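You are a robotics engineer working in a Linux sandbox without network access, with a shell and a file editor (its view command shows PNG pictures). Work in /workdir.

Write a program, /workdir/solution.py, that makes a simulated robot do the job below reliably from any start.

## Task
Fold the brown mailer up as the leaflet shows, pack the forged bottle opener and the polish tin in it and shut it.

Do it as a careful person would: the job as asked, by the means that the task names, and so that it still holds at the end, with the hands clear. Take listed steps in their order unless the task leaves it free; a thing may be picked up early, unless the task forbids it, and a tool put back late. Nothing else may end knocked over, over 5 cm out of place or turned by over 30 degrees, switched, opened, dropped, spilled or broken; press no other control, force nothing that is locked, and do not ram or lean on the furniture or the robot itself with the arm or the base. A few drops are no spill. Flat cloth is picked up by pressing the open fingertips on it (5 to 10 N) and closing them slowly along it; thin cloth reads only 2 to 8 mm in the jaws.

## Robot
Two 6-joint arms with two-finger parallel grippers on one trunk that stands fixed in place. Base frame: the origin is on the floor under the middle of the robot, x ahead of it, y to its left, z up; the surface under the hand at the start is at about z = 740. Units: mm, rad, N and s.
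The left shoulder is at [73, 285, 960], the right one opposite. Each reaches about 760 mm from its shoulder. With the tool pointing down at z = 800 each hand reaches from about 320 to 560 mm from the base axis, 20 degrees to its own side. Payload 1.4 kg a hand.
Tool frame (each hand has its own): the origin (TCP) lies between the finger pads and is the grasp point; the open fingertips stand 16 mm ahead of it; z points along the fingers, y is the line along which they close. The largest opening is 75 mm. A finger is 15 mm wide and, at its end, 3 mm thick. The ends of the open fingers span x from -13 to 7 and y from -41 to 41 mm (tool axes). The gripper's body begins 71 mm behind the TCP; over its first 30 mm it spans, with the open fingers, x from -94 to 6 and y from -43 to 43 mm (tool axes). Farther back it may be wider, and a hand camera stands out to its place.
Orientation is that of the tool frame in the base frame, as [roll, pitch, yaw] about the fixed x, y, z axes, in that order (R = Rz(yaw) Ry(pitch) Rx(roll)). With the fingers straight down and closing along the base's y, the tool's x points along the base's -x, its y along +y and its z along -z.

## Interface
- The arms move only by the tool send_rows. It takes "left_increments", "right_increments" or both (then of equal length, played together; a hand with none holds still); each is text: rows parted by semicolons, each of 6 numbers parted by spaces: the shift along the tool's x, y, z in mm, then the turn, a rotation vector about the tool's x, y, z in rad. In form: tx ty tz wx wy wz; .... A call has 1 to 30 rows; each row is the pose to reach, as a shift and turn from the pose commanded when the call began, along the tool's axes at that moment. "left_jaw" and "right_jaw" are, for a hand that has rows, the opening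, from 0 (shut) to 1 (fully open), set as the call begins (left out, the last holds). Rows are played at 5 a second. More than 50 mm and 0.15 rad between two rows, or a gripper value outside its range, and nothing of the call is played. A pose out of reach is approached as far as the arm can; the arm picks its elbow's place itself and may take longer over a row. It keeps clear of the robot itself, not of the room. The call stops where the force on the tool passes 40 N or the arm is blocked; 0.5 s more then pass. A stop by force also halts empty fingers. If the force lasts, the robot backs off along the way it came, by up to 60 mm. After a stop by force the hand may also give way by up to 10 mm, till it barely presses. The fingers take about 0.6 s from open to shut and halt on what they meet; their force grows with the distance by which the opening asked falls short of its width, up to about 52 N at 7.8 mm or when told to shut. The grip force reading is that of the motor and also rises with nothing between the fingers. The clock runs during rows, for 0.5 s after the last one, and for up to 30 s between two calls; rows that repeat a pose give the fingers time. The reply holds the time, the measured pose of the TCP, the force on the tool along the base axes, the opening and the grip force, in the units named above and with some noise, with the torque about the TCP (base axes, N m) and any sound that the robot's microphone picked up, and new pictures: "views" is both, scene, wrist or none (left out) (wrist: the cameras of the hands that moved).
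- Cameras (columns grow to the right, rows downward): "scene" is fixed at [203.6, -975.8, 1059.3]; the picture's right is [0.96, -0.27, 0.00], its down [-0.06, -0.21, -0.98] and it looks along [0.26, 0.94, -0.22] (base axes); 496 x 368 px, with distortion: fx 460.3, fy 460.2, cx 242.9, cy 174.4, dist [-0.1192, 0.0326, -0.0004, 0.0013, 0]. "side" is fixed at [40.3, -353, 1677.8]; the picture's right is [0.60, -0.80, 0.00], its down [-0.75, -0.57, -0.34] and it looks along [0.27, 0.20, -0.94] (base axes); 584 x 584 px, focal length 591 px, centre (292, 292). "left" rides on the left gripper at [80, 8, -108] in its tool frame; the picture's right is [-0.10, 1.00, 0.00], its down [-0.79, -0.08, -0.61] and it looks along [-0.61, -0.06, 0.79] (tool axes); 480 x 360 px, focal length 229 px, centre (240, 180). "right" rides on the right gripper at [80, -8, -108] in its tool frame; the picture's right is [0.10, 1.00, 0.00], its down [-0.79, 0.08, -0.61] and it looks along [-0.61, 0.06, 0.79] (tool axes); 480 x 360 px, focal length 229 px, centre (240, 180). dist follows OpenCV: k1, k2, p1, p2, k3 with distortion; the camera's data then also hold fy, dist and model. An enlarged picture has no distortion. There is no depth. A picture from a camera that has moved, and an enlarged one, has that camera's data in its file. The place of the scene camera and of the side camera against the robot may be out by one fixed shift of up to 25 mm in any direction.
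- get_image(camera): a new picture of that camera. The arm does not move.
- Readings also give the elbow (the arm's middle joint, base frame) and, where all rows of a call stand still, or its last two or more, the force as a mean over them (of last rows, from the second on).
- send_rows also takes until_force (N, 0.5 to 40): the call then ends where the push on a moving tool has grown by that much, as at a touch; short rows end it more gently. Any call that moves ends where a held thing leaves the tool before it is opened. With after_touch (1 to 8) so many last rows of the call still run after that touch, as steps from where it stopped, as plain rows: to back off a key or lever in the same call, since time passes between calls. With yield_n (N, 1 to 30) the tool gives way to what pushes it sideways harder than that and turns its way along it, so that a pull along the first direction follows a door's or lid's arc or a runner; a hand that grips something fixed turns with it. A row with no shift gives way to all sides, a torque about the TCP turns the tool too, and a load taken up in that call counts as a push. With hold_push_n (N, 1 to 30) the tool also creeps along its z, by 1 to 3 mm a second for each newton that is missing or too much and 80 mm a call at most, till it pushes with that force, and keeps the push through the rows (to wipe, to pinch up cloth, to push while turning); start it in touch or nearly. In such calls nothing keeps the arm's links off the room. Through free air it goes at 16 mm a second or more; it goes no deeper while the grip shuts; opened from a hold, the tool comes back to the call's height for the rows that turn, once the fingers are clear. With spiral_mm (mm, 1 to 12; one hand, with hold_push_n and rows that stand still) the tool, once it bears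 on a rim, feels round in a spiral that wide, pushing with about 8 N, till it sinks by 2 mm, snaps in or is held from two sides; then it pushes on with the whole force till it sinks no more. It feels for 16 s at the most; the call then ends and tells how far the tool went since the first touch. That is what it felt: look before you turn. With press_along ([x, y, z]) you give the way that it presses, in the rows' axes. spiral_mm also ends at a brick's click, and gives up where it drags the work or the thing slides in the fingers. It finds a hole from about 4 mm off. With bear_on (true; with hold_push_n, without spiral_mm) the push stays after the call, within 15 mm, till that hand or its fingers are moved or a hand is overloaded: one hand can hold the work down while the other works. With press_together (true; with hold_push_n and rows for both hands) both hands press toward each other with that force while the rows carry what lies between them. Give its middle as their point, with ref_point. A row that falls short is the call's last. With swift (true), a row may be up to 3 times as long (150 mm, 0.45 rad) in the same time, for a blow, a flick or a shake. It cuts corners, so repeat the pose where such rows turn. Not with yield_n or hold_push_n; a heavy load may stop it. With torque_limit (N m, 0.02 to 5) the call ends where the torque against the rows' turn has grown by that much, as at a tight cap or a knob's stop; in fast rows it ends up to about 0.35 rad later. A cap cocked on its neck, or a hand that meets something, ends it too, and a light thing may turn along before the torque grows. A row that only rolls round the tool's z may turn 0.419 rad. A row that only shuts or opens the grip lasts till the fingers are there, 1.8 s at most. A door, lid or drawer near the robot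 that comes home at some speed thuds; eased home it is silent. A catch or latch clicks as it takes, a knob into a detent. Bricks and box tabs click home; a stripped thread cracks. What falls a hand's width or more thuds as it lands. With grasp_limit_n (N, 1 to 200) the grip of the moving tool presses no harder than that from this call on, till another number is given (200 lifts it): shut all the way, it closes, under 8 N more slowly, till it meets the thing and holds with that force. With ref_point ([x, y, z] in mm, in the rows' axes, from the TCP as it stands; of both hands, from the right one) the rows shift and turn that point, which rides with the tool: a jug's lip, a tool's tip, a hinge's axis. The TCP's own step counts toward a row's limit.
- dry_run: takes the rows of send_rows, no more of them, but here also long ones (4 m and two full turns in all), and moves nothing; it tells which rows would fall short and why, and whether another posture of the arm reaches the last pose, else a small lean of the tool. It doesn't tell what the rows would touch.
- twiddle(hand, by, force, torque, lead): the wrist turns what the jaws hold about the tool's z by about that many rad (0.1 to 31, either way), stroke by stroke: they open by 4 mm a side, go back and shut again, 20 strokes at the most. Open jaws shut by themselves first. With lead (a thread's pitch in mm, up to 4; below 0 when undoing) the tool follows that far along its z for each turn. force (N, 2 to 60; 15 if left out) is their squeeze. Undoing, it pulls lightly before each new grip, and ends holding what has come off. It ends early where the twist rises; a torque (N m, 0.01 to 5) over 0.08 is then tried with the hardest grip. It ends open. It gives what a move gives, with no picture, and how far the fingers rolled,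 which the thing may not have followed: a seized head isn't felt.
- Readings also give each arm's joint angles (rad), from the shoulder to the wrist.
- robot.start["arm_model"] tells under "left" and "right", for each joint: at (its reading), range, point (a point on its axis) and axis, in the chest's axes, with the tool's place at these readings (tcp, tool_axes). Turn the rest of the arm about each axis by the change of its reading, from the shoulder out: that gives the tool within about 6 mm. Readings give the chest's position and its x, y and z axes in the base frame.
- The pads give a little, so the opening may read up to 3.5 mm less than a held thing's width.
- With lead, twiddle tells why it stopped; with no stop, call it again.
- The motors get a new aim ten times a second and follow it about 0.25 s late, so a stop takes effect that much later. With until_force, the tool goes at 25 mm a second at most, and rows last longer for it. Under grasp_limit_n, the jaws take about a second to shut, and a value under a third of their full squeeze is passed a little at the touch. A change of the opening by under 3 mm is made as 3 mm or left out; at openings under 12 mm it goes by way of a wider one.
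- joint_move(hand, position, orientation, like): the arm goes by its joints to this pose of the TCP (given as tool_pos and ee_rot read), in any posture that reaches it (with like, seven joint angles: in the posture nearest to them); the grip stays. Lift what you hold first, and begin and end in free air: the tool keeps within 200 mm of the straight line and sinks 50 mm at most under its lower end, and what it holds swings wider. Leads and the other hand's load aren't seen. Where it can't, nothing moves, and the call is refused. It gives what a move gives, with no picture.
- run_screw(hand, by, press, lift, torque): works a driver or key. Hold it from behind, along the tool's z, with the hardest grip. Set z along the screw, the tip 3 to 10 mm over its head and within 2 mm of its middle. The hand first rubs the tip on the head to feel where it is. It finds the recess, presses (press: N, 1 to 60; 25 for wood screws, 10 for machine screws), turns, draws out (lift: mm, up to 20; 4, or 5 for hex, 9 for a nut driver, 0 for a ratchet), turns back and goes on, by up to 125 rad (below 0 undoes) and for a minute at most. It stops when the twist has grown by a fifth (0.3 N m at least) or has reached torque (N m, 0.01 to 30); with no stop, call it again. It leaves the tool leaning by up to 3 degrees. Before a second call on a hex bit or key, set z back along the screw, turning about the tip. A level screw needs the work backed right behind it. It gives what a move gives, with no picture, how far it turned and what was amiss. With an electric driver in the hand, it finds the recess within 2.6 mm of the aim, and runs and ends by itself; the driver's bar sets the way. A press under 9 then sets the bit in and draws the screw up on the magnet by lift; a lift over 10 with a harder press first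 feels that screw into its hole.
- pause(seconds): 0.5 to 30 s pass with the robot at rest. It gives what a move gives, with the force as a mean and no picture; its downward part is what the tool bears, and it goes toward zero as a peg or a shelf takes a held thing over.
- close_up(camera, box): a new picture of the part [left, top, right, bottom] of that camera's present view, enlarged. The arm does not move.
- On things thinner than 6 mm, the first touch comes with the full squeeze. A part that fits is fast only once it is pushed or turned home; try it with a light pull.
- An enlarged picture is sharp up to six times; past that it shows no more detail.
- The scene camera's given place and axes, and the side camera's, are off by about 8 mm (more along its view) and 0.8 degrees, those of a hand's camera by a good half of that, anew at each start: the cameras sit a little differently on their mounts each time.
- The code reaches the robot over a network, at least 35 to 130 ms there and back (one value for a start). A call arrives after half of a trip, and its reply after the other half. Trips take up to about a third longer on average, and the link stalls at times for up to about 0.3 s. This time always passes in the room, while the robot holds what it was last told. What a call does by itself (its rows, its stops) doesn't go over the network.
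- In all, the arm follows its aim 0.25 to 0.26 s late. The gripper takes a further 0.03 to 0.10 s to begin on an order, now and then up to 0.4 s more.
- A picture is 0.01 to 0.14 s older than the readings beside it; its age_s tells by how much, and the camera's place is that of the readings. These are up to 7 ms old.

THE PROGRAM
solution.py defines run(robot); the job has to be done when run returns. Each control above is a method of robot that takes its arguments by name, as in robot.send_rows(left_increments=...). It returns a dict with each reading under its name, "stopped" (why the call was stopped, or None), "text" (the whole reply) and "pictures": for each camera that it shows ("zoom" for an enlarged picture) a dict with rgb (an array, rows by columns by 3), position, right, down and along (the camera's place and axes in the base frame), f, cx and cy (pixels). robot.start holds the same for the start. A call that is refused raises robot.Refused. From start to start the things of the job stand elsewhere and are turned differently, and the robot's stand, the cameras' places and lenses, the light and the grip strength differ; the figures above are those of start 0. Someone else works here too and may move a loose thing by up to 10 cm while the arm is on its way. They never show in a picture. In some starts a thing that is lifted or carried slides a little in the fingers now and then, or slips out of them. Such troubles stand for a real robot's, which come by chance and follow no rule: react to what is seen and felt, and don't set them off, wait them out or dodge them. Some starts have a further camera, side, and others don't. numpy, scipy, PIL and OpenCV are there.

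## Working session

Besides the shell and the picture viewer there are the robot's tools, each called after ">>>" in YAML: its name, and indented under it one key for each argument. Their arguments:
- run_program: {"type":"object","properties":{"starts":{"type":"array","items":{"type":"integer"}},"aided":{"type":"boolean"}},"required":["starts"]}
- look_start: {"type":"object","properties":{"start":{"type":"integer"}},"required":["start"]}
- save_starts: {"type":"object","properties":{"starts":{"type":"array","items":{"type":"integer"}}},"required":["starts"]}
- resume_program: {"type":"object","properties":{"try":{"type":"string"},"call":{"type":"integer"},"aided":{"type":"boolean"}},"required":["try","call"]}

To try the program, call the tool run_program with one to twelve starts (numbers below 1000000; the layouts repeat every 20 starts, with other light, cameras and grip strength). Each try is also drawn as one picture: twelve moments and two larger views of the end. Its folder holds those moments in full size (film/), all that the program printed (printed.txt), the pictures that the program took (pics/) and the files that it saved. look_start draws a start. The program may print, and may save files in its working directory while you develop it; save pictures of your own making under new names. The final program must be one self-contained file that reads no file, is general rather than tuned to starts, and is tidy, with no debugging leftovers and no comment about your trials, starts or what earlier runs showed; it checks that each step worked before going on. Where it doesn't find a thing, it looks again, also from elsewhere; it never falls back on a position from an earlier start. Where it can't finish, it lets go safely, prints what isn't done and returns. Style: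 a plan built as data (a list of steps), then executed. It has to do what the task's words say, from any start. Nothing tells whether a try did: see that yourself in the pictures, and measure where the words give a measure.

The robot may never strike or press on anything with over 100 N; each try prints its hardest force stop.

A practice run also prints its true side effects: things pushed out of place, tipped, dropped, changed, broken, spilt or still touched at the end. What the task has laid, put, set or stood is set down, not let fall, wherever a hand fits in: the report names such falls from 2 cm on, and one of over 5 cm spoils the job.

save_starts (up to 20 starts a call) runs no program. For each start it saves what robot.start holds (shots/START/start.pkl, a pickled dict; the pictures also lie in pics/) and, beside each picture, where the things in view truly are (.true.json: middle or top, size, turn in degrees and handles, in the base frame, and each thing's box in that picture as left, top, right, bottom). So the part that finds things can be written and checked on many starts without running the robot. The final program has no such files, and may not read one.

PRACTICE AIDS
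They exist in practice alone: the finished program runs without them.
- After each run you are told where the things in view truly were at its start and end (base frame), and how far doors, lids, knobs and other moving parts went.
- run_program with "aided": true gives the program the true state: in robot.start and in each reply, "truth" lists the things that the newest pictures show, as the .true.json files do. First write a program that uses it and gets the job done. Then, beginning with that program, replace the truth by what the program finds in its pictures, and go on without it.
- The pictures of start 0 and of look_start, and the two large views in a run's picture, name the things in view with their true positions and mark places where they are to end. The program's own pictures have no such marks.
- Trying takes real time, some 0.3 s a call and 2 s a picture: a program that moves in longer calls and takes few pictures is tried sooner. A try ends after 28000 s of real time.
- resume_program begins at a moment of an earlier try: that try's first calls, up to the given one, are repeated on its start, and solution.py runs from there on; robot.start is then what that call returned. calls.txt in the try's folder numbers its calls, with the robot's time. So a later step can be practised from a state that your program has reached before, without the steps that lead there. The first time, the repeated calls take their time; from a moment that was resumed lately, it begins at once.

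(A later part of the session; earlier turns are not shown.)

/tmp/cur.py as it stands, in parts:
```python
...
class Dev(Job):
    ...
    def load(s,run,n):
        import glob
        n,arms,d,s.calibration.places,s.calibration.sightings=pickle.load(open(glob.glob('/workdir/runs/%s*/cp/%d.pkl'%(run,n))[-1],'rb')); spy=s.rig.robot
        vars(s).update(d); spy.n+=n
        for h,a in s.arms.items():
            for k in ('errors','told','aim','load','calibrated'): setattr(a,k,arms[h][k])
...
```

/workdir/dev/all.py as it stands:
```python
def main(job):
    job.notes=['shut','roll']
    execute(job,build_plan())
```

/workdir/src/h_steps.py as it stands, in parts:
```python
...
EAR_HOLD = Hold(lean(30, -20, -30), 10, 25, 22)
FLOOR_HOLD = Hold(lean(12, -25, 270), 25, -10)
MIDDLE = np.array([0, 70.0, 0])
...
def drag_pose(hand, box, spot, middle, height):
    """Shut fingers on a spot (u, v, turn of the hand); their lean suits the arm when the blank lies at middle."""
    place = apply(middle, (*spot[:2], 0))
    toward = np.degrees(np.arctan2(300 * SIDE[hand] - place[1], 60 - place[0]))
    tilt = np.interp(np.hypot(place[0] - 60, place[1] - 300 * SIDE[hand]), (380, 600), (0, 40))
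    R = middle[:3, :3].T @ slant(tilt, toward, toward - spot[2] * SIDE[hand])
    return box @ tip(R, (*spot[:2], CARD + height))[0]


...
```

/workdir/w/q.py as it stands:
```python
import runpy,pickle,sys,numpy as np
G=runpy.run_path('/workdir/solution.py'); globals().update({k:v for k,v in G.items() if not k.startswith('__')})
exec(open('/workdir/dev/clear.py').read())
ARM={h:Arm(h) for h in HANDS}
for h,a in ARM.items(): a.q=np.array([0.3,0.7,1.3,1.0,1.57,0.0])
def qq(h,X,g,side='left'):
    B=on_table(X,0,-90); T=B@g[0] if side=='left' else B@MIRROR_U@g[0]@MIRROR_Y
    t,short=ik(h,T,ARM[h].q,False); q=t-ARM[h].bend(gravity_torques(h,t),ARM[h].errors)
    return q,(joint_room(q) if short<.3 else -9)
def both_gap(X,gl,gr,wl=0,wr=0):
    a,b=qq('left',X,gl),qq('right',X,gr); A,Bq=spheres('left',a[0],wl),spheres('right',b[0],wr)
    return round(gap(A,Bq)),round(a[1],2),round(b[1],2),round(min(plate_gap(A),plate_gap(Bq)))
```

```bash
cd /workdir; cat src/a_geo.py | sed -n 95,176p; cat src/b_blank.py | head -60; python3 - <<'E'
import pickle,glob,numpy as np
np.set_printoptions(suppress=True,precision=2,linewidth=170)
for run,ns in (('095_start37',(17,18,19)),('095_start38',(41,42,43)),('094_start8',(62,63,64))):
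    L=pickle.load(open(glob.glob('/workdir/runs/%s/log.pkl'%run)[0],'rb'))
    for n in ns:
        r=L[n][2]; print(run,n,np.array(r['right_joint angles']),np.array(r['left_joint angles']),r['right_moment'],r['right_elbow'],r['left_elbow'])
    print(r['text'][:700])
E
```

```text
def wrap(deg, period=360):
    return (deg + period / 2) % period - period / 2


def sind(deg):
    return np.sin(np.radians(deg))


def cosd(deg):
    return np.cos(np.radians(deg))


def unit(v):
    return np.asarray(v, float) / (np.linalg.norm(v) + 1e-9)


DOWN = np.diag([-1.0, 1.0, -1.0])
UP = np.array([0, 0, 1.0])
NO_PUSH = np.zeros(3)


# ---------------------------------------------------------------- arm kinematics

JOINT_POINTS = np.array([[60, 0, 0], [80, 0, 0], [80, 0, 264], [325, 0, 324], [399, 0, 324], [399, 0, 324]], float)
JOINT_ZERO = np.array([0, 0, np.pi / 2, 0, np.pi / 2, 0])
JOINT_LOW = np.array([-2.583, -1.536, 0.035, -1.536, 0.035, -2.059])
JOINT_HIGH = np.array([3.019, 2.059, 3.054, 1.536, 3.107, 2.059])
JOINT_AXES = {h: np.array([[0, 0, -s], [0, 1, 0], [0, 1, 0], [0, 1, 0], [0, 0, s], [-s, 0, 0]], float)
              for h, s in SIDE.items()}
TOOL_ZERO = pose(ry(90), (565.3, 0, 280))
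LINK_MASSES = [(1, (80, 0, 132), 1.3), (2, (200, 0, 310), 1.0), (3, (375, 0, 340), 0.45),
               (4, (410, 0, 324), 0.4), (5, (470, 0, 310), 0.75)]


def chain(hand, q):
    """Link frames, joint axes and joint points of an arm."""
    R, p = np.eye(3), np.array([0, 300.0 * SIDE[hand], 960])
    frames, axes, points = [], [], []
    for axis, point, angle in zip(JOINT_AXES[hand], JOINT_POINTS, q - JOINT_ZERO):
        axes.append(R @ axis)
        points.append(R @ point + p)
        R = R @ rod(axis, angle)
        p = points[-1] - R @ point
        frames.append(pose(R, p))
    return frames, np.array(axes), np.array(points)


def fk(hand, q):
    return chain(hand, q)[0][-1] @ TOOL_ZERO


def ik(hand, T, q=(0.3, 0.7, 1.3, 1.0, 1.57, 0.0), limited=True):
    """Joint angles near q for a tool pose, and how far they fall short of it."""
    q = np.array(q, float)
    for _ in range(40):
        frames, axes, points = chain(hand, q)
        M = frames[-1] @ TOOL_ZERO
        e = np.r_[T[:3, 3] - M[:3, 3], 200 * logr(T[:3, :3] @ M[:3, :3].T)]
        if np.abs(e).max() < 0.02:
            break
        J = np.vstack([np.cross(axes, M[:3, 3] - points).T, 200 * axes.T])
        step = np.linalg.solve(J.T @ J + 25 * np.eye(6), J.T @ e)
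        q = q + step * min(1, 0.5 / np.abs(step).max())
        if limited:
            q = np.clip(q, JOINT_LOW, JOINT_HIGH)
    return q, np.linalg.norm(e)


def joint_room(q):
    return np.minimum(q - JOINT_LOW, JOINT_HIGH - q).min()


def gravity_torques(hand, q):
    frames, axes, points = chain(hand, q)
    torque = np.zeros(6)
    for j, centre, mass in LINK_MASSES:
        arm = apply(frames[j], centre) - points[:j + 1]
        torque[:j + 1] += 0.00981 * mass * (arm[:, 0] * axes[:j + 1, 1] - arm[:, 1] * axes[:j + 1, 0])
    return torque


# ---------------------------------------------------------------- the mailer
# Its frame lies on the table under the middle of the floor panel: u to the right, v toward the lid, w up.

CARD = 3.0
FLOOR_U, FLOOR_V, WALL_H = 98.2, 56.4, 53.0
EAR_U, RIM_U, INNER_U, SIDE_END = 94.8, 151.2, 158.0, 208.5
LID_V, TUCK_V, TUCK_END, WING_U = 109.4, 219.0, 265.2, 87.0
SLOTS = [(u * 91.6, v * 29.5) for u in (-1, 1) for v in (-1, 1)]


def mirrored(half):
    return half + [(-u, v) for u, v in reversed(half)]


def build_panels():
    """name: (parent, point on the hinge, hinge axis, outline when flat)."""
    ear = [(EAR_U, 59.6), (143.7, 59.8), (147.3, 63.5), (147.3, 90.3), (122, 105), (EAR_U, 106.8)]
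    wing = [(WING_U, 111.5), (94.3, 113.4), (99, 116), (107, 122.3), (116, 133.2), (124.7, 147.8),
            (130.6, 157.6), (130.6, 196), (WING_U, 212)]
    inner = [(INNER_U, -53), (SIDE_END, -50.4), (SIDE_END, -41), (211, -39), (211, -21), (SIDE_END, -19)]
    inner += [(u, -v) for u, v in reversed(inner)]
    front = [(0, -98.2), (4, -99), (7.5, -101), (10, -104.3), (11.5, -109), (EAR_U, -109), (EAR_U, -FLOOR_V)]
    tuck = [(82, TUCK_V), (82, 244), (80.3, 251.4), (76, 258.3), (68.7, 263.2), (60.4, TUCK_END)]
    panels = {
        'floor': (None, (0, FLOOR_V), (-1, 0), mirrored([(FLOOR_U, -FLOOR_V), (FLOOR_U, FLOOR_V)])),
        'front': ('floor', (0, -FLOOR_V), (-1, 0), mirrored(front)[:-1]),
        'back': ('floor', (0, FLOOR_V), (1, 0), mirrored([(EAR_U, FLOOR_V), (EAR_U, LID_V)])),
        'lid': ('back', (0, LID_V), (1, 0), mirrored([(WING_U, LID_V), (WING_U, TUCK_V)])),
        'tuck': ('lid', (0, TUCK_V), (1, 0), mirrored(tuck))}
    for hand in HANDS:
        s = -SIDE[hand]
        for name, parent, u0, outline in (
                ('front ear', 'front', EAR_U, [(u, -v) for u, v in ear]),
                ('back ear', 'back', EAR_U, ear),
                ('wing', 'lid', WING_U, wing),
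                ('outer', 'floor', FLOOR_U, [(FLOOR_U, -57.7), (RIM_U, -57.7), (RIM_U, 57.7), (FLOOR_U, 57.7)]),
                ('rim', hand + ' outer', RIM_U, [(RIM_U, -53.3), (INNER_U, -53), (INNER_U, 53), (RIM_U, 53.3)]),
                ('inner', hand + ' rim', INNER_U, inner)):
            panels[hand + ' ' + name] = (parent, (s * u0, 0), (0, -s), [(s * u, v) for u, v in outline])
    return panels


PANELS = build_panels()


def panel_frames(angles):
    """For each panel, the motion from its flat place to where these fold angles put it."""
    frames = {}
    for name, (parent, point, axis, _) in PANELS.items():
        R, p = rod((*axis, 0), np.radians(angles.get(name, 0.0))), np.array([*point, CARD / 2])
        frames[name] = (frames[parent] if parent else np.eye(4)) @ pose(R, p - R @ p)
    return frames


def inside(outline, u, v):
    """Which of the points lie within the outline."""
    hit = np.zeros(np.shape(u), bool)
    for (u0, v0), (u1, v1) in zip(outline, outline[1:] + outline[:1]):
        if v0 != v1:
            hit ^= ((v0 > v) != (v1 > v)) & (u < u0 + (v - v0) * (u1 - u0) / (v1 - v0))
095_start37 17 [ 0.69  0.54  0.    2.12  0.52  1.57 -0.63] [ 0.42  0.46  0.    2.24  0.38  1.58 -0.86] [0.02, 0.0, 0.01] [180.0, -201.0, 1187.0] [185.1, 243.8, 1196.8]
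095_start37 18 [ 0.63  0.51  0.    2.17  0.48  1.56 -0.74] [ 0.5   0.46  0.    2.25  0.37  1.59 -0.72] [0.04, -0.03, -0.03] [180.9, -213.1, 1189.8] [179.1, 234.1, 1197.2]
095_start37 19 [ 0.57  0.48  0.    2.2   0.46  1.53 -0.83] [ 0.54  0.46  0.    2.24  0.39  1.62 -0.65] [0.02, 0.02, -0.02] [180.0, -223.9, 1193.9] [177.0, 228.9, 1196.9]
t: 44.0
left_tool_pos: [313.6, 187.6, 760.6]
left_ee_rot: [3.067, 0.016, 1.945]
left_contact_force: [1.9, -1.7, 2.4]
left_moment: [0.12, -0.03, -0.03]
left_width: 0.0
left_finger_force: 38.1
left_joint angles: [0.543, 0.459, 0.0, 2.239, 0.386, 1.62, -0.654]
left_elbow: [177.0, 228.9, 1196.9]
right_tool_pos: [304.8, -175.1, 759.0]
right_ee_rot: [3.116, 0.025, -1.745]
right_contact_force: [-0.4, -0.3, 2.8]
right_moment: [0.02, 0.02, -0.02]
right_width: 0.0
right_finger_force: 0.3
right_joint angles: [0.567, 0.482, 0.0, 2.204, 0.457, 1.534, -0.829]
right_elbow: [180.0, -223.9, 1193.9]
left joints allow a turn about the tool's z of: [1.396, -2.793]
right joints allow a turn about the tool's z of
095_start38 41 [ 0.92  0.58  0.    2.02  0.53  1.54 -0.47] [ 0.21  0.52  0.    2.14  0.47  1.56 -1.09] [0.0, 0.03, -0.03] [160.9, -169.0, 1180.0] [209.0, 267.9, 1189.0]
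095_start38 42 [ 0.81  0.52  0.    2.13  0.48  1.53 -0.67] [ 0.32  0.5   0.    2.18  0.44  1.58 -0.88] [0.0, 0.04, -0.04] [164.0, -190.9, 1188.9] [199.1, 254.0, 1192.0]
095_start38 43 [ 0.68  0.47  0.    2.22  0.44  1.53 -0.88] [ 0.43  0.48  0.    2.2   0.44  1.59 -0.69] [0.07, -0.01, 0.0] [168.0, -211.9, 1194.9] [190.1, 240.1, 1193.2]
t: 93.7
left_tool_pos: [322.9, 213.0, 759.6]
left_ee_rot: [3.114, 0.0, 2.023]
left_contact_force: [-0.9, -0.7, 1.1]
left_moment: [0.05, 0.04, 0.01]
left_width: 0.0
left_finger_force: 42.5
left_joint angles: [0.433, 0.485, 0.0, 2.203, 0.436, 1.592, -0.686]
left_elbow: [190.1, 240.1, 1193.2]
right_tool_pos: [291.4, -147.0, 759.6]
right_ee_rot: [3.129, 0.039, -1.574]
right_contact_force: [-1.6, -1.5, 1.0]
right_moment: [0.07, -0.01, 0.0]
right_width: 0.0
right_finger_force: 0.1
right_joint angles: [0.684, 0.469, 0.0, 2.22, 0.438, 1.532, -0.883]
right_elbow: [168.0, -211.9, 1194.9]
left joints allow a turn about the tool's z of: [1.396, -2.967]
right joints allow a turn about the tool's z of: [3
094_start8 62 [ 0.64  1.07  0.    1.08  0.94  1.58 -1.01] [ 0.33  0.4   0.    2.38  0.42  1.57 -0.61] [0.02, 0.08, -0.04] [260.8, -149.1, 1087.0] [175.0, 260.9, 1204.1]
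094_start8 63 [ 0.62  0.84  0.    1.52  0.68  1.58 -0.89] [ 0.39  0.41  0.    2.35  0.43  1.57 -0.71] [-0.01, -0.04, 0.01] [236.0, -174.0, 1136.1] [176.1, 252.0, 1202.1]
094_start8 64 [ 0.61  0.74  0.    1.71  0.56  1.58 -0.86] [ 0.42  0.43  0.    2.32  0.46  1.58 -0.75] [0.03, 0.01, 0.01] [220.9, -187.0, 1155.9] [178.9, 246.9, 1200.1]
t: 125.8
left_tool_pos: [281.5, 235.6, 759.0]
left_ee_rot: [-3.098, -0.063, 1.964]
left_contact_force: [0.9, -1.2, 0.1]
left_moment: [0.07, 0.0, 0.02]
left_width: 0.0
left_finger_force: 43.8
left_joint angles: [0.422, 0.429, 0.0, 2.323, 0.464, 1.583, -0.754]
left_elbow: [178.9, 246.9, 1200.1]
right_tool_pos: [410.6, -98.1, 763.9]
right_ee_rot: [-3.032, 0.075, -1.665]
right_contact_force: [1.6, 0.6, 3.3]
right_moment: [0.03, 0.01, 0.01]
right_width: 0.0
right_finger_force: 0.0
right_joint angles: [0.611, 0.737, 0.0, 1.714, 0.56, 1.585, -0.862]
right_elbow: [220.9, -187.0, 1155.9]
left joints allow a turn about the tool's z of: [1.222, -2.967]
right joints allow a turn about the tool's z of: [
```

```bash
cd /workdir; cp -r src w/src_095b; sed -i 's/(380, 600), (0, 40))/(440, 600), (11, 40))/' src/h_steps.py; sed -i 's/^FLOOR_HOLD = Hold(lean(12, -25, 270), 25, -10)/FLOOR_HOLD = Hold(lean(12, -25, 270), 25, -10, 18)/' src/h_steps.py; diff -r src w/src_095b; ./mk.sh dev/all.py; cat w/t7.py; nproc
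```

```text
diff -r src/h_steps.py w/src_095b/h_steps.py
5c5
< FLOOR_HOLD = Hold(lean(12, -25, 270), 25, -10, 18)
---
> FLOOR_HOLD = Hold(lean(12, -25, 270), 25, -10)
15c15
<     tilt = np.interp(np.hypot(place[0] - 60, place[1] - 300 * SIDE[hand]), (440, 600), (11, 40))
---
>     tilt = np.interp(np.hypot(place[0] - 60, place[1] - 300 * SIDE[hand]), (380, 600), (0, 40))
"""Offline: can the wares be parked and the blank be dragged in each layout, also when things have been moved?"""
exec(open('/workdir/w/q.py').read())
import json,glob,time
from multiprocessing import Pool
class J: pass
def case(a):
    s,k=a; rng=np.random.default_rng(s*100+k); T={}
    for f in glob.glob(f'/workdir/shots/{s}/pics/*.true.json')+glob.glob(f'/workdir/shots/{s}/*.true.json'):
        d=json.load(open(f)); d=d if isinstance(d,list) else d.get('things',d)
        for t in d: T[t['name']]=t
    P={n:on_table(*T[m]['centre'][:2],T[m]['yaw']) for n,m in (('box','brown mailer'),('opener','forged bottle opener'),('tin','polish tin'))}
    job=J(); job.arms=ARM; job.box=P['box']; job.locked=set(); job.angles=dict.fromkeys(HINGES,0.)
    reach=apply(job.box,FLAT_POINTS)[:,0]; job.front=reach.min()
    job.home=on_table(np.clip(reach.max()-240,288,305),0,-90); job.tray=on_table(np.clip(reach.max()-255,390,410),0,-90)
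    out=[s,k]; t0=time.time()
    for name in WARES:
        lies=P[name]
        if k:
            a=rng.uniform(0,360); lies=shift(80*cosd(a),80*sind(a))@lies@pose(rz(rng.uniform(-30,30)))
            if room_from(name,lies,apply(job.box,FLAT_POINTS))<25 or lies[0,3]<190: continue
        o=[name,place_of(lies).round()]
        for i in range(4):
            if not in_the_way(job,name,lies) and packing_way(job,name,lies): break
            w=parking_way(job,name,lies)
            if not w: o.append('FAIL'); break
            E=w[1][-1][0]; lies=pose(E[:3,:3]@w[0].T@lies[:3,:3],(*apply(E,(0,0,TIP))[:2],740)); o+=['tilt%d'%np.degrees(np.arccos(-w[0][2,2])),place_of(lies).round()]
        else: o.append('FAIL loop')
        out+=o
    if not k:
        for i in range(8):
            start,way=place_of(job.box@shift(*MIDDLE)),way_home(job)
            if np.abs(way).max()<3: break
            for most in (50,30,15):
                stroke=way*(1,1,min(1,most/(abs(way[2])+1e-9))); path=[on_table(*(start+stroke*x))@shift(*-MIDDLE) for x in np.linspace(0,1,9)]
                spots=plan_stroke(job,path)
                if spots: break
            else: out.append('DRAG FAIL'); break
            out.append(list(spots.values())); job.box=path[-1]
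    return ' '.join(map(str,out+['%ds'%(time.time()-t0)]))
if __name__=='__main__':
    for r in Pool(8).map(case,eval(sys.argv[1])):
        if len(sys.argv)<3 or 'FAIL' in r: print(r.replace('. ',' ').replace('.]',']').replace('  ',' '))
2
```

```bash
cd /workdir; time python3 w/t7.py "[(s,0) for s in range(20)]" | sed 's/opener.*tin[^(]*//' | cut -c1-200
```

```text
0 0 (-183, 0, 50), (104, 175, 50)] 6s
1 0 (-183, 0, 50), (183, 0, 50)] 2s
2 0 (-183, 0, 50), (183, 0, 50)] 1s
3 0 (-183, 0, 50), (183, 0, 50)] 1s
4 0 (-183, 0, 50), (183, 0, 50)] 8s
5 0 (-183, 0, 50), (120, 78, 50)] 1s
6 0 (104, 175, 50), (-122, 0, 50)] [(55, 240, 50), (55, -80, 50)] [(-55, 240, 50), (183, 0, 50)] [(-120, 78, 50), (183, 0, 50)] 10s
7 0 (-183, 0, 50), (183, 0, 50)] 7s
8 0 (-120, 78, 50), (183, 0, 50)] 9s
9 0 (-120, 78, 50), (183, 0, 50)] 1s
10 0 (-120, 78, 50), (183, 0, 50)] 6s
11 0 (120, 78, 50), (-120, -78, 50)] [(55, 240, 50), (55, -80, 50)] [(-55, 240, 50), (183, 0, 50)] [(-120, 78, 50), (183, 0, 50)] 8s
12 0 (-183, 0, 50), (120, 78, 50)] 6s
13 0 (-183, 0, 50), (183, 0, 50)] 5s
14 0 (-183, 0, 50), (183, 0, 50)] 0s
15 0 (-183, 0, 50), (120, 78, 50)] 0s
16 0 (-183, 0, 50), (183, 0, 50)] 3s
17 0 (-183, 0, 50), (183, 0, 50)] 0s
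18 0 (-183, 0, 50), (183, 0, 50)] 1s
19 0 (-183, 0, 50), (120, 78, 50)] 0s
real	0m12.901s
user	0m24.711s
sys	0m0.124s
```

>>> run_program:
  starts: [40,41,42,43,46,48,49,51,52,55,56,57]
  aided: true

```text
start 40: the program ran to its end; ended at 1171 s after 547 calls; force stops 0; side effects: none; picture: runs/096_start40/film.png
truly, at the start (base frame, mm): brown mailer middle [262.0, -146.0, 741.0], turned -121.0 degrees; forged bottle opener middle [541.0, -354.0, 750.0], turned -134.0 degrees; brown mailer inside top [266.0, -148.0, 743.0], turned -121.0 degrees; polish tin middle [397.0, 161.0, 750.0], turned -173.0 degrees; brown mailer left front ear middle [254.0, -2.0, 741.0], turned to -0.0 degrees (shut 90.0, open 0.0); brown mailer left wall top middle [342.0, -13.0, 741.0], turned to 0.0 degrees (shut 90.0, open 0.0); brown mailer left inner wall middle [357.0, 12.0, 741.0], turned to 0.0 degrees (shut 90.0, open 0.0); brown mailer left outer wall middle [326.0, -39.0, 741.0], turned to -0.0 degrees (shut 90.0, open 0.0); brown mailer front wall middle [191.0, -104.0, 741.0], turned to 0.0 degrees (shut 90.0, open 0.0); brown mailer left back ear middle [394.0, -85.0, 741.0], turned to 0.0 degrees (shut 90.0, open 0.0); brown mailer right back ear middle [271.0, -291.0, 741.0], turned to 0.0 degrees (shut 90.0, open 0.0); brown mailer right outer wall middle [198.0, -254.0, 741.0], turned to -0.0 degrees (shut 90.0, open 0.0); brown mailer right lid wing middle [351.0, -322.0, 741.0], turned to 0.0 degrees (shut 90.0, open 0.0); brown mailer right wall top middle [183.0, -279.0, 741.0], turned to 0.0 degrees (shut 90.0, open 0.0); brown mailer right inner wall middle [168.0, -304.0, 741.0], turned to 0.0 degrees (shut 90.0, open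 0.0); brown mailer back wall middle [334.0, -189.0, 741.0], turned to -0.0 degrees (shut 90.0, open 0.0)
truly, at the end (base frame, mm): brown mailer middle [403.0, -3.0, 741.0], turned -88.0 degrees; forged bottle opener middle [420.0, -1.0, 753.0], turned -87.0 degrees; brown mailer inside top [407.0, -3.0, 743.0], turned -88.0 degrees; polish tin middle [379.0, -2.0, 753.0], turned 169.0 degrees; brown mailer left wall top middle [400.0, 92.0, 795.0], turned to 85.9 degrees (shut 90.0, open 0.0); brown mailer right wall top middle [406.0, -99.0, 794.0], turned to 92.4 degrees (shut 90.0, open 0.0); brown mailer right front ear middle [373.0, -99.0, 767.0], turned to 89.5 degrees (shut 90.0, open 0.0); brown mailer left front ear middle [368.0, 91.0, 767.0], turned to 89.5 degrees (shut 90.0, open 0.0); brown mailer left outer wall middle [400.0, 95.0, 768.0], turned to 89.5 degrees (shut 90.0, open 0.0); brown mailer right outer wall middle [406.0, -102.0, 768.0], turned to 89.5 degrees (shut 90.0, open 0.0); brown mailer left lid wing middle [400.0, 83.0, 773.0], turned to 91.2 degrees (shut 90.0, open 0.0); brown mailer left inner wall middle [400.0, 88.0, 769.0], turned to 93.3 degrees (shut 90.0, open 0.0); brown mailer right lid wing middle [405.0, -89.0, 773.0], turned to 92.7 degrees (shut 90.0, open 0.0); brown mailer right inner wall middle [406.0, -95.0, 768.0], turned to 86.8 degrees (shut 90.0, open 0.0); brown mailer left back ear middle [431.0, 93.0, 766.0], turned to 89.5 degrees (shut 90.0, open 0.0); brown mailer lid middle [403.0, -3.0, 792.0], turned to 91.0 degrees (shut 90.0, open 0.0)
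truly, parts that move: brown mailer left front ear turns from 90 (shut) to 0 (open) degrees: -0 at the start, -13.7 to 149.8 on the way, 89.5 at the end; brown mailer left wall top turns from 90 (shut) to 0 (open) degrees: 0 at the start, -0.2 to 98.8 on the way, 85.9 at the end; brown mailer left inner wall turns from 90 (shut) to 0 (open) degrees: 0 at the start, -0.6 to 108.1 on the way, 93.3 at the end; brown mailer left outer wall turns from 90 (shut) to 0 (open) degrees: -0 at the start, -0.2 to 90.5 on the way, 89.5 at the end; brown mailer front wall turns from 90 (shut) to 0 (open) degrees: 0 at the start, 0 to 142.8 on the way, 89 at the end; brown mailer left back ear turns from 90 (shut) to 0 (open) degrees: 0 at the start, 0 to 156.4 on the way, 89.5 at the end; brown mailer right back ear turns from 90 (shut) to 0 (open) degrees: 0 at the start, -0.1 to 156.6 on the way, 89.5 at the end; brown mailer right outer wall turns from 90 (shut) to 0 (open) degrees: -0 at the start, -0.2 to 90.5 on the way, 89.5 at the end

start 41: the program ran to its end; ended at 1040 s after 492 calls; force stops 0; side effects: none; picture: runs/096_start41/film.png
truly, at the start (base frame, mm): brown mailer middle [429.0, 12.0, 741.0], turned -115.0 degrees; forged bottle opener middle [604.0, -256.0, 750.0], turned 82.0 degrees; brown mailer inside top [433.0, 11.0, 743.0], turned -115.0 degrees; polish tin middle [615.0, 225.0, 750.0], turned -121.0 degrees; brown mailer left front ear middle [405.0, 155.0, 741.0], turned to -0.0 degrees (shut 90.0, open 0.0); brown mailer right inner wall middle [352.0, -155.0, 741.0], turned to 0.0 degrees (shut 90.0, open 0.0); brown mailer left inner wall middle [506.0, 180.0, 741.0], turned to 0.0 degrees (shut 90.0, open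 0.0); brown mailer left wall top middle [494.0, 153.0, 741.0], turned to 0.0 degrees (shut 90.0, open 0.0)
truly, at the end (base frame, mm): brown mailer middle [407.0, -5.0, 741.0], turned -90.0 degrees; forged bottle opener middle [425.0, -3.0, 753.0], turned 90.0 degrees; brown mailer inside top [411.0, -5.0, 743.0], turned -90.0 degrees; polish tin middle [381.0, -3.0, 753.0], turned -121.0 degrees; brown mailer right wall top middle [406.0, -100.0, 794.0], turned to 92.5 degrees (shut 90.0, open 0.0); brown mailer left wall top middle [407.0, 90.0, 794.0], turned to 91.4 degrees (shut 90.0, open 0.0); brown mailer right front ear middle [374.0, -100.0, 767.0], turned to 89.5 degrees (shut 90.0, open 0.0); brown mailer left front ear middle [375.0, 90.0, 767.0], turned to 89.5 degrees (shut 90.0, open 0.0); brown mailer right outer wall middle [406.0, -104.0, 768.0], turned to 89.5 degrees (shut 90.0, open 0.0); brown mailer left outer wall middle [407.0, 94.0, 768.0], turned to 89.5 degrees (shut 90.0, open 0.0); brown mailer right lid wing middle [406.0, -91.0, 773.0], turned to 92.0 degrees (shut 90.0, open 0.0); brown mailer left lid wing middle [407.0, 82.0, 773.0], turned to 90.4 degrees (shut 90.0, open 0.0); brown mailer right inner wall middle [406.0, -96.0, 768.0], turned to 86.7 degrees (shut 90.0, open 0.0); brown mailer left inner wall middle [407.0, 86.0, 768.0], turned to 87.8 degrees (shut 90.0, open 0.0); brown mailer right back ear middle [437.0, -100.0, 766.0], turned to 89.5 degrees (shut 90.0, open 0.0); brown mailer left back ear middle [439.0, 90.0, 766.0], turned to 89.5 degrees (shut 90.0, open 0.0)
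truly, parts that move: brown mailer left front ear turns from 90 (shut) to 0 (open) degrees: -0 at the start, -10.3 to 150.3 on the way, 89.5 at the end; brown mailer right inner wall turns from 90 (shut) to 0 (open) degrees: 0 at the start, -0.1 to 110.6 on the way, 86.7 at the end; brown mailer left inner wall turns from 90 (shut) to 0 (open) degrees: 0 at the start, -0.4 to 110.9 on the way, 87.8 at the end; brown mailer left wall top turns from 90 (shut) to 0 (open) degrees: 0 at the start, -0.3 to 98.9 on the way, 91.4 at the end; brown mailer right wall top turns from 90 (shut) to 0 (open) degrees: 0 at the start, -0.2 to 99.4 on the way, 92.5 at the end; brown mailer right outer wall turns from 90 (shut) to 0 (open) degrees: -0 at the start, -0.2 to 90.5 on the way, 89.5 at the end; brown mailer right front ear turns from 90 (shut) to 0 (open) degrees: -0 at the start, -10.3 to 150.2 on the way, 89.5 at the end; brown mailer right back ear turns from 90 (shut) to 0 (open) degrees: 0 at the start, 0 to 156.8 on the way, 89.5 at the end

start 42: the program ran to its end; ended at 1001 s after 473 calls; force stops 0; side effects: none; picture: runs/096_start42/film.png
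truly, at the start (base frame, mm): brown mailer middle [340.0, 4.0, 741.0], turned -109.0 degrees; forged bottle opener middle [543.0, -180.0, 750.0], turned -156.0 degrees; brown mailer inside top [344.0, 2.0, 743.0], turned -109.0 degrees; polish tin middle [529.0, 232.0, 750.0], turned 66.0 degrees; brown mailer right inner wall middle [281.0, -171.0, 741.0], turned to 0.0 degrees (shut 90.0, open 0.0); brown mailer right wall top middle [290.0, -143.0, 741.0], turned to 0.0 degrees (shut 90.0, open 0.0); brown mailer left inner wall middle [400.0, 178.0, 741.0], turned to 0.0 degrees (shut 90.0, open 0.0); brown mailer right back ear middle [379.0, -136.0, 741.0], turned to 0.0 degrees (shut 90.0, open 0.0); brown mailer right outer wall middle [300.0, -115.0, 741.0], turned to -0.0 degrees (shut 90.0, open 0.0); brown mailer left wall top middle [391.0, 150.0, 741.0], turned to 0.0 degrees (shut 90.0, open 0.0); brown mailer left front ear middle [302.0, 143.0, 741.0], turned to -0.0 degrees (shut 90.0, open 0.0)
truly, at the end (base frame, mm): brown mailer middle [373.0, -20.0, 741.0], turned -91.0 degrees; forged bottle opener middle [390.0, -23.0, 753.0], turned -91.0 degrees; brown mailer inside top [377.0, -20.0, 743.0], turned -91.0 degrees; polish tin middle [348.0, -19.0, 753.0], turned 64.0 degrees; brown mailer right wall top middle [370.0, -115.0, 794.0], turned to 92.4 degrees (shut 90.0, open 0.0); brown mailer left wall top middle [375.0, 75.0, 794.0], turned to 90.9 degrees (shut 90.0, open 0.0); brown mailer right front ear middle [338.0, -114.0, 767.0], turned to 89.5 degrees (shut 90.0, open 0.0); brown mailer right outer wall middle [370.0, -118.0, 768.0], turned to 89.5 degrees (shut 90.0, open 0.0); brown mailer left front ear middle [343.0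, 76.0, 767.0], turned to 89.5 degrees (shut 90.0, open 0.0); brown mailer right lid wing middle [370.0, -107.0, 773.0], turned to 90.2 degrees (shut 90.0, open 0.0); brown mailer right inner wall middle [371.0, -111.0, 768.0], turned to 86.8 degrees (shut 90.0, open 0.0); brown mailer left outer wall middle [375.0, 79.0, 768.0], turned to 89.5 degrees (shut 90.0, open 0.0); brown mailer left lid wing middle [375.0, 67.0, 773.0], turned to 90.7 degrees (shut 90.0, open 0.0); brown mailer left inner wall middle [375.0, 71.0, 768.0], turned to 88.3 degrees (shut 90.0, open 0.0); brown mailer right back ear middle [402.0, -116.0, 766.0], turned to 89.5 degrees (shut 90.0, open 0.0); brown mailer left back ear middle [407.0, 74.0, 766.0], turned to 89.5 degrees (shut 90.0, open 0.0)
truly, parts that move: brown mailer right inner wall turns from 90 (shut) to 0 (open) degrees: 0 at the start, -0.4 to 107.1 on the way, 86.8 at the end; brown mailer right wall top turns from 90 (shut) to 0 (open) degrees: 0 at the start, -0.5 to 99.2 on the way, 92.4 at the end; brown mailer left inner wall turns from 90 (shut) to 0 (open) degrees: 0 at the start, -0.5 to 106.5 on the way, 88.3 at the end; brown mailer right back ear turns from 90 (shut) to 0 (open) degrees: 0 at the start, 0 to 155.8 on the way, 89.5 at the end; brown mailer right outer wall turns from 90 (shut) to 0 (open) degrees: -0 at the start, -0.1 to 90.5 on the way, 89.5 at the end; brown mailer left wall top turns from 90 (shut) to 0 (open) degrees: 0 at the start, -0.3 to 98.6 on the way, 90.9 at the end; brown mailer left front ear turns from 90 (shut) to 0 (open) degrees: -0 at the start, -11.5 to 149.8 on the way, 89.5 at the end; brown mailer left outer wall turns from 90 (shut) to 0 (open) degrees: -0 at the start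, -0.1 to 90.5 on the way, 89.5 at the end

start 43: the program ran to its end; ended at 1042 s after 500 calls; force stops 0; side effects: none; picture: runs/096_start43/film.png
truly, at the start (base frame, mm): brown mailer middle [386.0, -96.0, 741.0], turned -91.0 degrees; forged bottle opener middle [577.0, -291.0, 750.0], turned 169.0 degrees; brown mailer inside top [390.0, -97.0, 743.0], turned -91.0 degrees; polish tin middle [527.0, 222.0, 750.0], turned 143.0 degrees; brown mailer right inner wall middle [382.0, -281.0, 741.0], turned to 0.0 degrees (shut 90.0, open 0.0); brown mailer right wall top middle [383.0, -251.0, 741.0], turned to 0.0 degrees (shut 90.0, open 0.0); brown mailer right front ear middle [302.0, -215.0, 741.0], turned to -0.0 degrees (shut 90.0, open 0.0); brown mailer right outer wall middle [384.0, -221.0, 741.0], turned to -0.0 degrees (shut 90.0, open 0.0); brown mailer right back ear middle [465.0, -218.0, 741.0], turned to 0.0 degrees (shut 90.0, open 0.0); brown mailer left inner wall middle [389.0, 88.0, 741.0], turned to 0.0 degrees (shut 90.0, open 0.0)
truly, at the end (base frame, mm): brown mailer middle [384.0, -12.0, 741.0], turned -91.0 degrees; forged bottle opener middle [402.0, -15.0, 753.0], turned -91.0 degrees; brown mailer inside top [388.0, -12.0, 743.0], turned -91.0 degrees; polish tin middle [360.0, -9.0, 753.0], turned 139.0 degrees; brown mailer right wall top middle [382.0, -107.0, 794.0], turned to 92.3 degrees (shut 90.0, open 0.0); brown mailer left wall top middle [386.0, 83.0, 794.0], turned to 92.3 degrees (shut 90.0, open 0.0); brown mailer right front ear middle [349.0, -106.0, 767.0], turned to 89.5 degrees (shut 90.0, open 0.0); brown mailer right outer wall middle [381.0, -111.0, 768.0],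 turned to 89.5 degrees (shut 90.0, open 0.0); brown mailer left front ear middle [354.0, 84.0, 767.0], turned to 89.5 degrees (shut 90.0, open 0.0); brown mailer right lid wing middle [382.0, -99.0, 773.0], turned to 90.6 degrees (shut 90.0, open 0.0); brown mailer left outer wall middle [387.0, 86.0, 768.0], turned to 89.5 degrees (shut 90.0, open 0.0); brown mailer right inner wall middle [382.0, -103.0, 768.0], turned to 86.9 degrees (shut 90.0, open 0.0); brown mailer left lid wing middle [386.0, 75.0, 773.0], turned to 89.4 degrees (shut 90.0, open 0.0); brown mailer left inner wall middle [386.0, 79.0, 768.0], turned to 86.9 degrees (shut 90.0, open 0.0); brown mailer right back ear middle [413.0, -108.0, 766.0], turned to 89.5 degrees (shut 90.0, open 0.0); brown mailer left back ear middle [418.0, 82.0, 766.0], turned to 89.5 degrees (shut 90.0, open 0.0)
truly, parts that move: brown mailer right inner wall turns from 90 (shut) to 0 (open) degrees: 0 at the start, -0.1 to 110.4 on the way, 86.9 at the end; brown mailer right wall top turns from 90 (shut) to 0 (open) degrees: 0 at the start, -0.3 to 99.4 on the way, 92.3 at the end; brown mailer right front ear turns from 90 (shut) to 0 (open) degrees: -0 at the start, -11.1 to 150 on the way, 89.5 at the end; brown mailer right outer wall turns from 90 (shut) to 0 (open) degrees: -0 at the start, -0.2 to 90.5 on the way, 89.5 at the end; brown mailer right back ear turns from 90 (shut) to 0 (open) degrees: 0 at the start, 0 to 157.5 on the way, 89.5 at the end; brown mailer left inner wall turns from 90 (shut) to 0 (open) degrees: 0 at the start, -0.4 to 110.1 on the way, 86.9 at the end; brown mailer front wall turns from 90 (shut) to 0 (open) degrees: 0 at the start, 0 to 141.6 on the way, 89 at the end; brown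 mailer left wall top turns from 90 (shut) to 0 (open) degrees: 0 at the start, -0.2 to 98.5 on the way, 92.3 at the end

start 46: the program ran to its end; ended at 1179 s after 586 calls; force stops 1, the hardest at 40 N; side effects: none; picture: runs/096_start46/film.png
truly, at the start (base frame, mm): brown mailer middle [508.0, 122.0, 741.0], turned 79.0 degrees; forged bottle opener middle [523.0, -261.0, 750.0], turned -133.0 degrees; brown mailer inside top [505.0, 123.0, 743.0], turned 79.0 degrees; polish tin middle [617.0, 430.0, 750.0], turned -136.0 degrees; brown mailer right lid wing middle [366.0, 258.0, 741.0], turned to 0.0 degrees (shut 90.0, open 0.0); brown mailer tuck flap middle [271.0, 169.0, 741.0], turned to -0.0 degrees (shut 90.0, open 0.0); brown mailer right back ear middle [451.0, 255.0, 741.0], turned to 0.0 degrees (shut 90.0, open 0.0)
truly, at the end (base frame, mm): brown mailer middle [391.0, -6.0, 741.0], turned -90.0 degrees; forged bottle opener middle [408.0, -8.0, 753.0], turned -88.0 degrees; brown mailer inside top [395.0, -6.0, 743.0], turned -90.0 degrees; polish tin middle [365.0, -6.0, 753.0], turned -156.0 degrees; brown mailer right wall top middle [392.0, -101.0, 794.0], turned to 92.4 degrees (shut 90.0, open 0.0); brown mailer left wall top middle [390.0, 89.0, 794.0], turned to 92.3 degrees (shut 90.0, open 0.0); brown mailer right front ear middle [359.0, -101.0, 767.0], turned to 89.5 degrees (shut 90.0, open 0.0); brown mailer right outer wall middle [392.0, -104.0, 768.0], turned to 89.5 degrees (shut 90.0, open 0.0); brown mailer left front ear middle [358.0, 89.0, 767.0], turned to 89.5 degrees (shut 90.0, open 0.0); brown mailer left outer wall middle [390.0, 93.0, 768.0], turned to 89.5 degrees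 (shut 90.0, open 0.0); brown mailer right lid wing middle [391.0, -92.0, 773.0], turned to 91.3 degrees (shut 90.0, open 0.0); brown mailer right inner wall middle [391.0, -97.0, 768.0], turned to 86.8 degrees (shut 90.0, open 0.0); brown mailer left lid wing middle [390.0, 81.0, 773.0], turned to 89.6 degrees (shut 90.0, open 0.0); brown mailer left inner wall middle [390.0, 85.0, 768.0], turned to 87.0 degrees (shut 90.0, open 0.0); brown mailer right back ear middle [423.0, -101.0, 766.0], turned to 89.5 degrees (shut 90.0, open 0.0); brown mailer left back ear middle [422.0, 89.0, 766.0], turned to 89.5 degrees (shut 90.0, open 0.0)
truly, parts that move: brown mailer right lid wing turns from 90 (shut) to 0 (open) degrees: 0 at the start, 0 to 153.9 on the way, 91.3 at the end; brown mailer tuck flap turns from 90 (shut) to 0 (open) degrees: -0 at the start, -1.2 to 138.8 on the way, 88.5 at the end; brown mailer right back ear turns from 90 (shut) to 0 (open) degrees: 0 at the start, 0 to 155.1 on the way, 89.5 at the end; brown mailer lid turns from 90 (shut) to 0 (open) degrees: -0 at the start, -2.3 to 91 on the way, 91 at the end; brown mailer back wall turns from 90 (shut) to 0 (open) degrees: -0 at the start, -0.1 to 91.5 on the way, 91.4 at the end; brown mailer left lid wing turns from 90 (shut) to 0 (open) degrees: 0 at the start, 0 to 151.2 on the way, 89.6 at the end; brown mailer right outer wall turns from 90 (shut) to 0 (open) degrees: -0 at the start, -0.2 to 90.5 on the way, 89.5 at the end; brown mailer left back ear turns from 90 (shut) to 0 (open) degrees: 0 at the start, -0.2 to 154.2 on the way, 89.5 at the end

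start 48: the program ran to its end; ended at 1087 s after 524 calls; force stops 0; side effects: none; picture: runs/096_start48/film.png
truly, at the start (base frame, mm): brown mailer middle [374.0, 99.0, 741.0], turned -58.0 degrees; forged bottle opener middle [540.0, -219.0, 750.0], turned 145.0 degrees; brown mailer inside top [378.0, 101.0, 743.0], turned -58.0 degrees; polish tin middle [710.0, 211.0, 750.0], turned 165.0 degrees; brown mailer left outer wall middle [307.0, 204.0, 741.0], turned to -0.0 degrees (shut 90.0, open 0.0); brown mailer left back ear middle [379.0, 243.0, 741.0], turned to 0.0 degrees (shut 90.0, open 0.0); brown mailer back wall middle [445.0, 143.0, 741.0], turned to -0.0 degrees (shut 90.0, open 0.0); brown mailer left wall top middle [291.0, 229.0, 741.0], turned to 0.0 degrees (shut 90.0, open 0.0); brown mailer left front ear middle [241.0, 156.0, 741.0], turned to -0.0 degrees (shut 90.0, open 0.0); brown mailer front wall middle [304.0, 54.0, 741.0], turned to 0.0 degrees (shut 90.0, open 0.0); brown mailer left inner wall middle [276.0, 254.0, 741.0], turned to 0.0 degrees (shut 90.0, open 0.0); brown mailer left lid wing middle [457.0, 277.0, 741.0], turned to 0.0 degrees (shut 90.0, open 0.0); brown mailer lid middle [513.0, 187.0, 741.0], turned to -0.0 degrees (shut 90.0, open 0.0); brown mailer right outer wall middle [441.0, -7.0, 741.0], turned to -0.0 degrees (shut 90.0, open 0.0); brown mailer right back ear middle [507.0, 41.0, 741.0], turned to 0.0 degrees (shut 90.0, open 0.0); brown mailer right front ear middle [370.0, -46.0, 741.0], turned to -0.0 degrees (shut 90.0, open 0.0)
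truly, at the end (base frame, mm): brown mailer middle [384.0, -13.0, 741.0], turned -90.0 degrees; forged bottle opener middle [398.0, -14.0, 753.0], turned -89.0 degrees; brown mailer inside top [388.0, -13.0, 743.0], turned -90.0 degrees; polish tin middle [360.0, -12.0, 753.0], turned -175.0 degrees; brown mailer right wall top middle [384.0, -108.0, 795.0], turned to 88.0 degrees (shut 90.0, open 0.0); brown mailer left wall top middle [383.0, 82.0, 794.0], turned to 92.0 degrees (shut 90.0, open 0.0); brown mailer right front ear middle [352.0, -108.0, 767.0], turned to 89.5 degrees (shut 90.0, open 0.0); brown mailer left front ear middle [351.0, 82.0, 767.0], turned to 89.5 degrees (shut 90.0, open 0.0); brown mailer right outer wall middle [384.0, -112.0, 768.0], turned to 89.5 degrees (shut 90.0, open 0.0); brown mailer left outer wall middle [383.0, 86.0, 768.0], turned to 89.5 degrees (shut 90.0, open 0.0); brown mailer right lid wing middle [384.0, -100.0, 773.0], turned to 88.8 degrees (shut 90.0, open 0.0); brown mailer right inner wall middle [384.0, -104.0, 769.0], turned to 91.2 degrees (shut 90.0, open 0.0); brown mailer left lid wing middle [383.0, 73.0, 773.0], turned to 92.7 degrees (shut 90.0, open 0.0); brown mailer left inner wall middle [384.0, 78.0, 768.0], turned to 87.2 degrees (shut 90.0, open 0.0); brown mailer right back ear middle [415.0, -108.0, 766.0], turned to 89.5 degrees (shut 90.0, open 0.0); brown mailer left back ear middle [415.0, 82.0, 766.0], turned to 89.5 degrees (shut 90.0, open 0.0)
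truly, parts that move: brown mailer left outer wall turns from 90 (shut) to 0 (open) degrees: -0 at the start, -0.1 to 90.5 on the way, 89.5 at the end; brown mailer left back ear turns from 90 (shut) to 0 (open) degrees: 0 at the start, -0.1 to 156.7 on the way, 89.5 at the end; brown mailer back wall turns from 90 (shut) to 0 (open) degrees: -0 at the start, -0 to 91.5 on the way, 91.4 at the end; brown mailer left wall top turns from 90 (shut) to 0 (open) degrees: 0 at the start, -0.2 to 98.4 on the way, 92 at the end; brown mailer left front ear turns from 90 (shut) to 0 (open) degrees: -0 at the start, -11.2 to 149.3 on the way, 89.5 at the end; brown mailer front wall turns from 90 (shut) to 0 (open) degrees: 0 at the start, 0 to 141.7 on the way, 89 at the end; brown mailer left inner wall turns from 90 (shut) to 0 (open) degrees: 0 at the start, 0 to 110.6 on the way, 87.2 at the end; brown mailer left lid wing turns from 90 (shut) to 0 (open) degrees: 0 at the start, 0 to 156.2 on the way, 92.7 at the end

start 49: the program ran to its end; ended at 1007 s after 468 calls; force stops 0; side effects: none; picture: runs/096_start49/film.png
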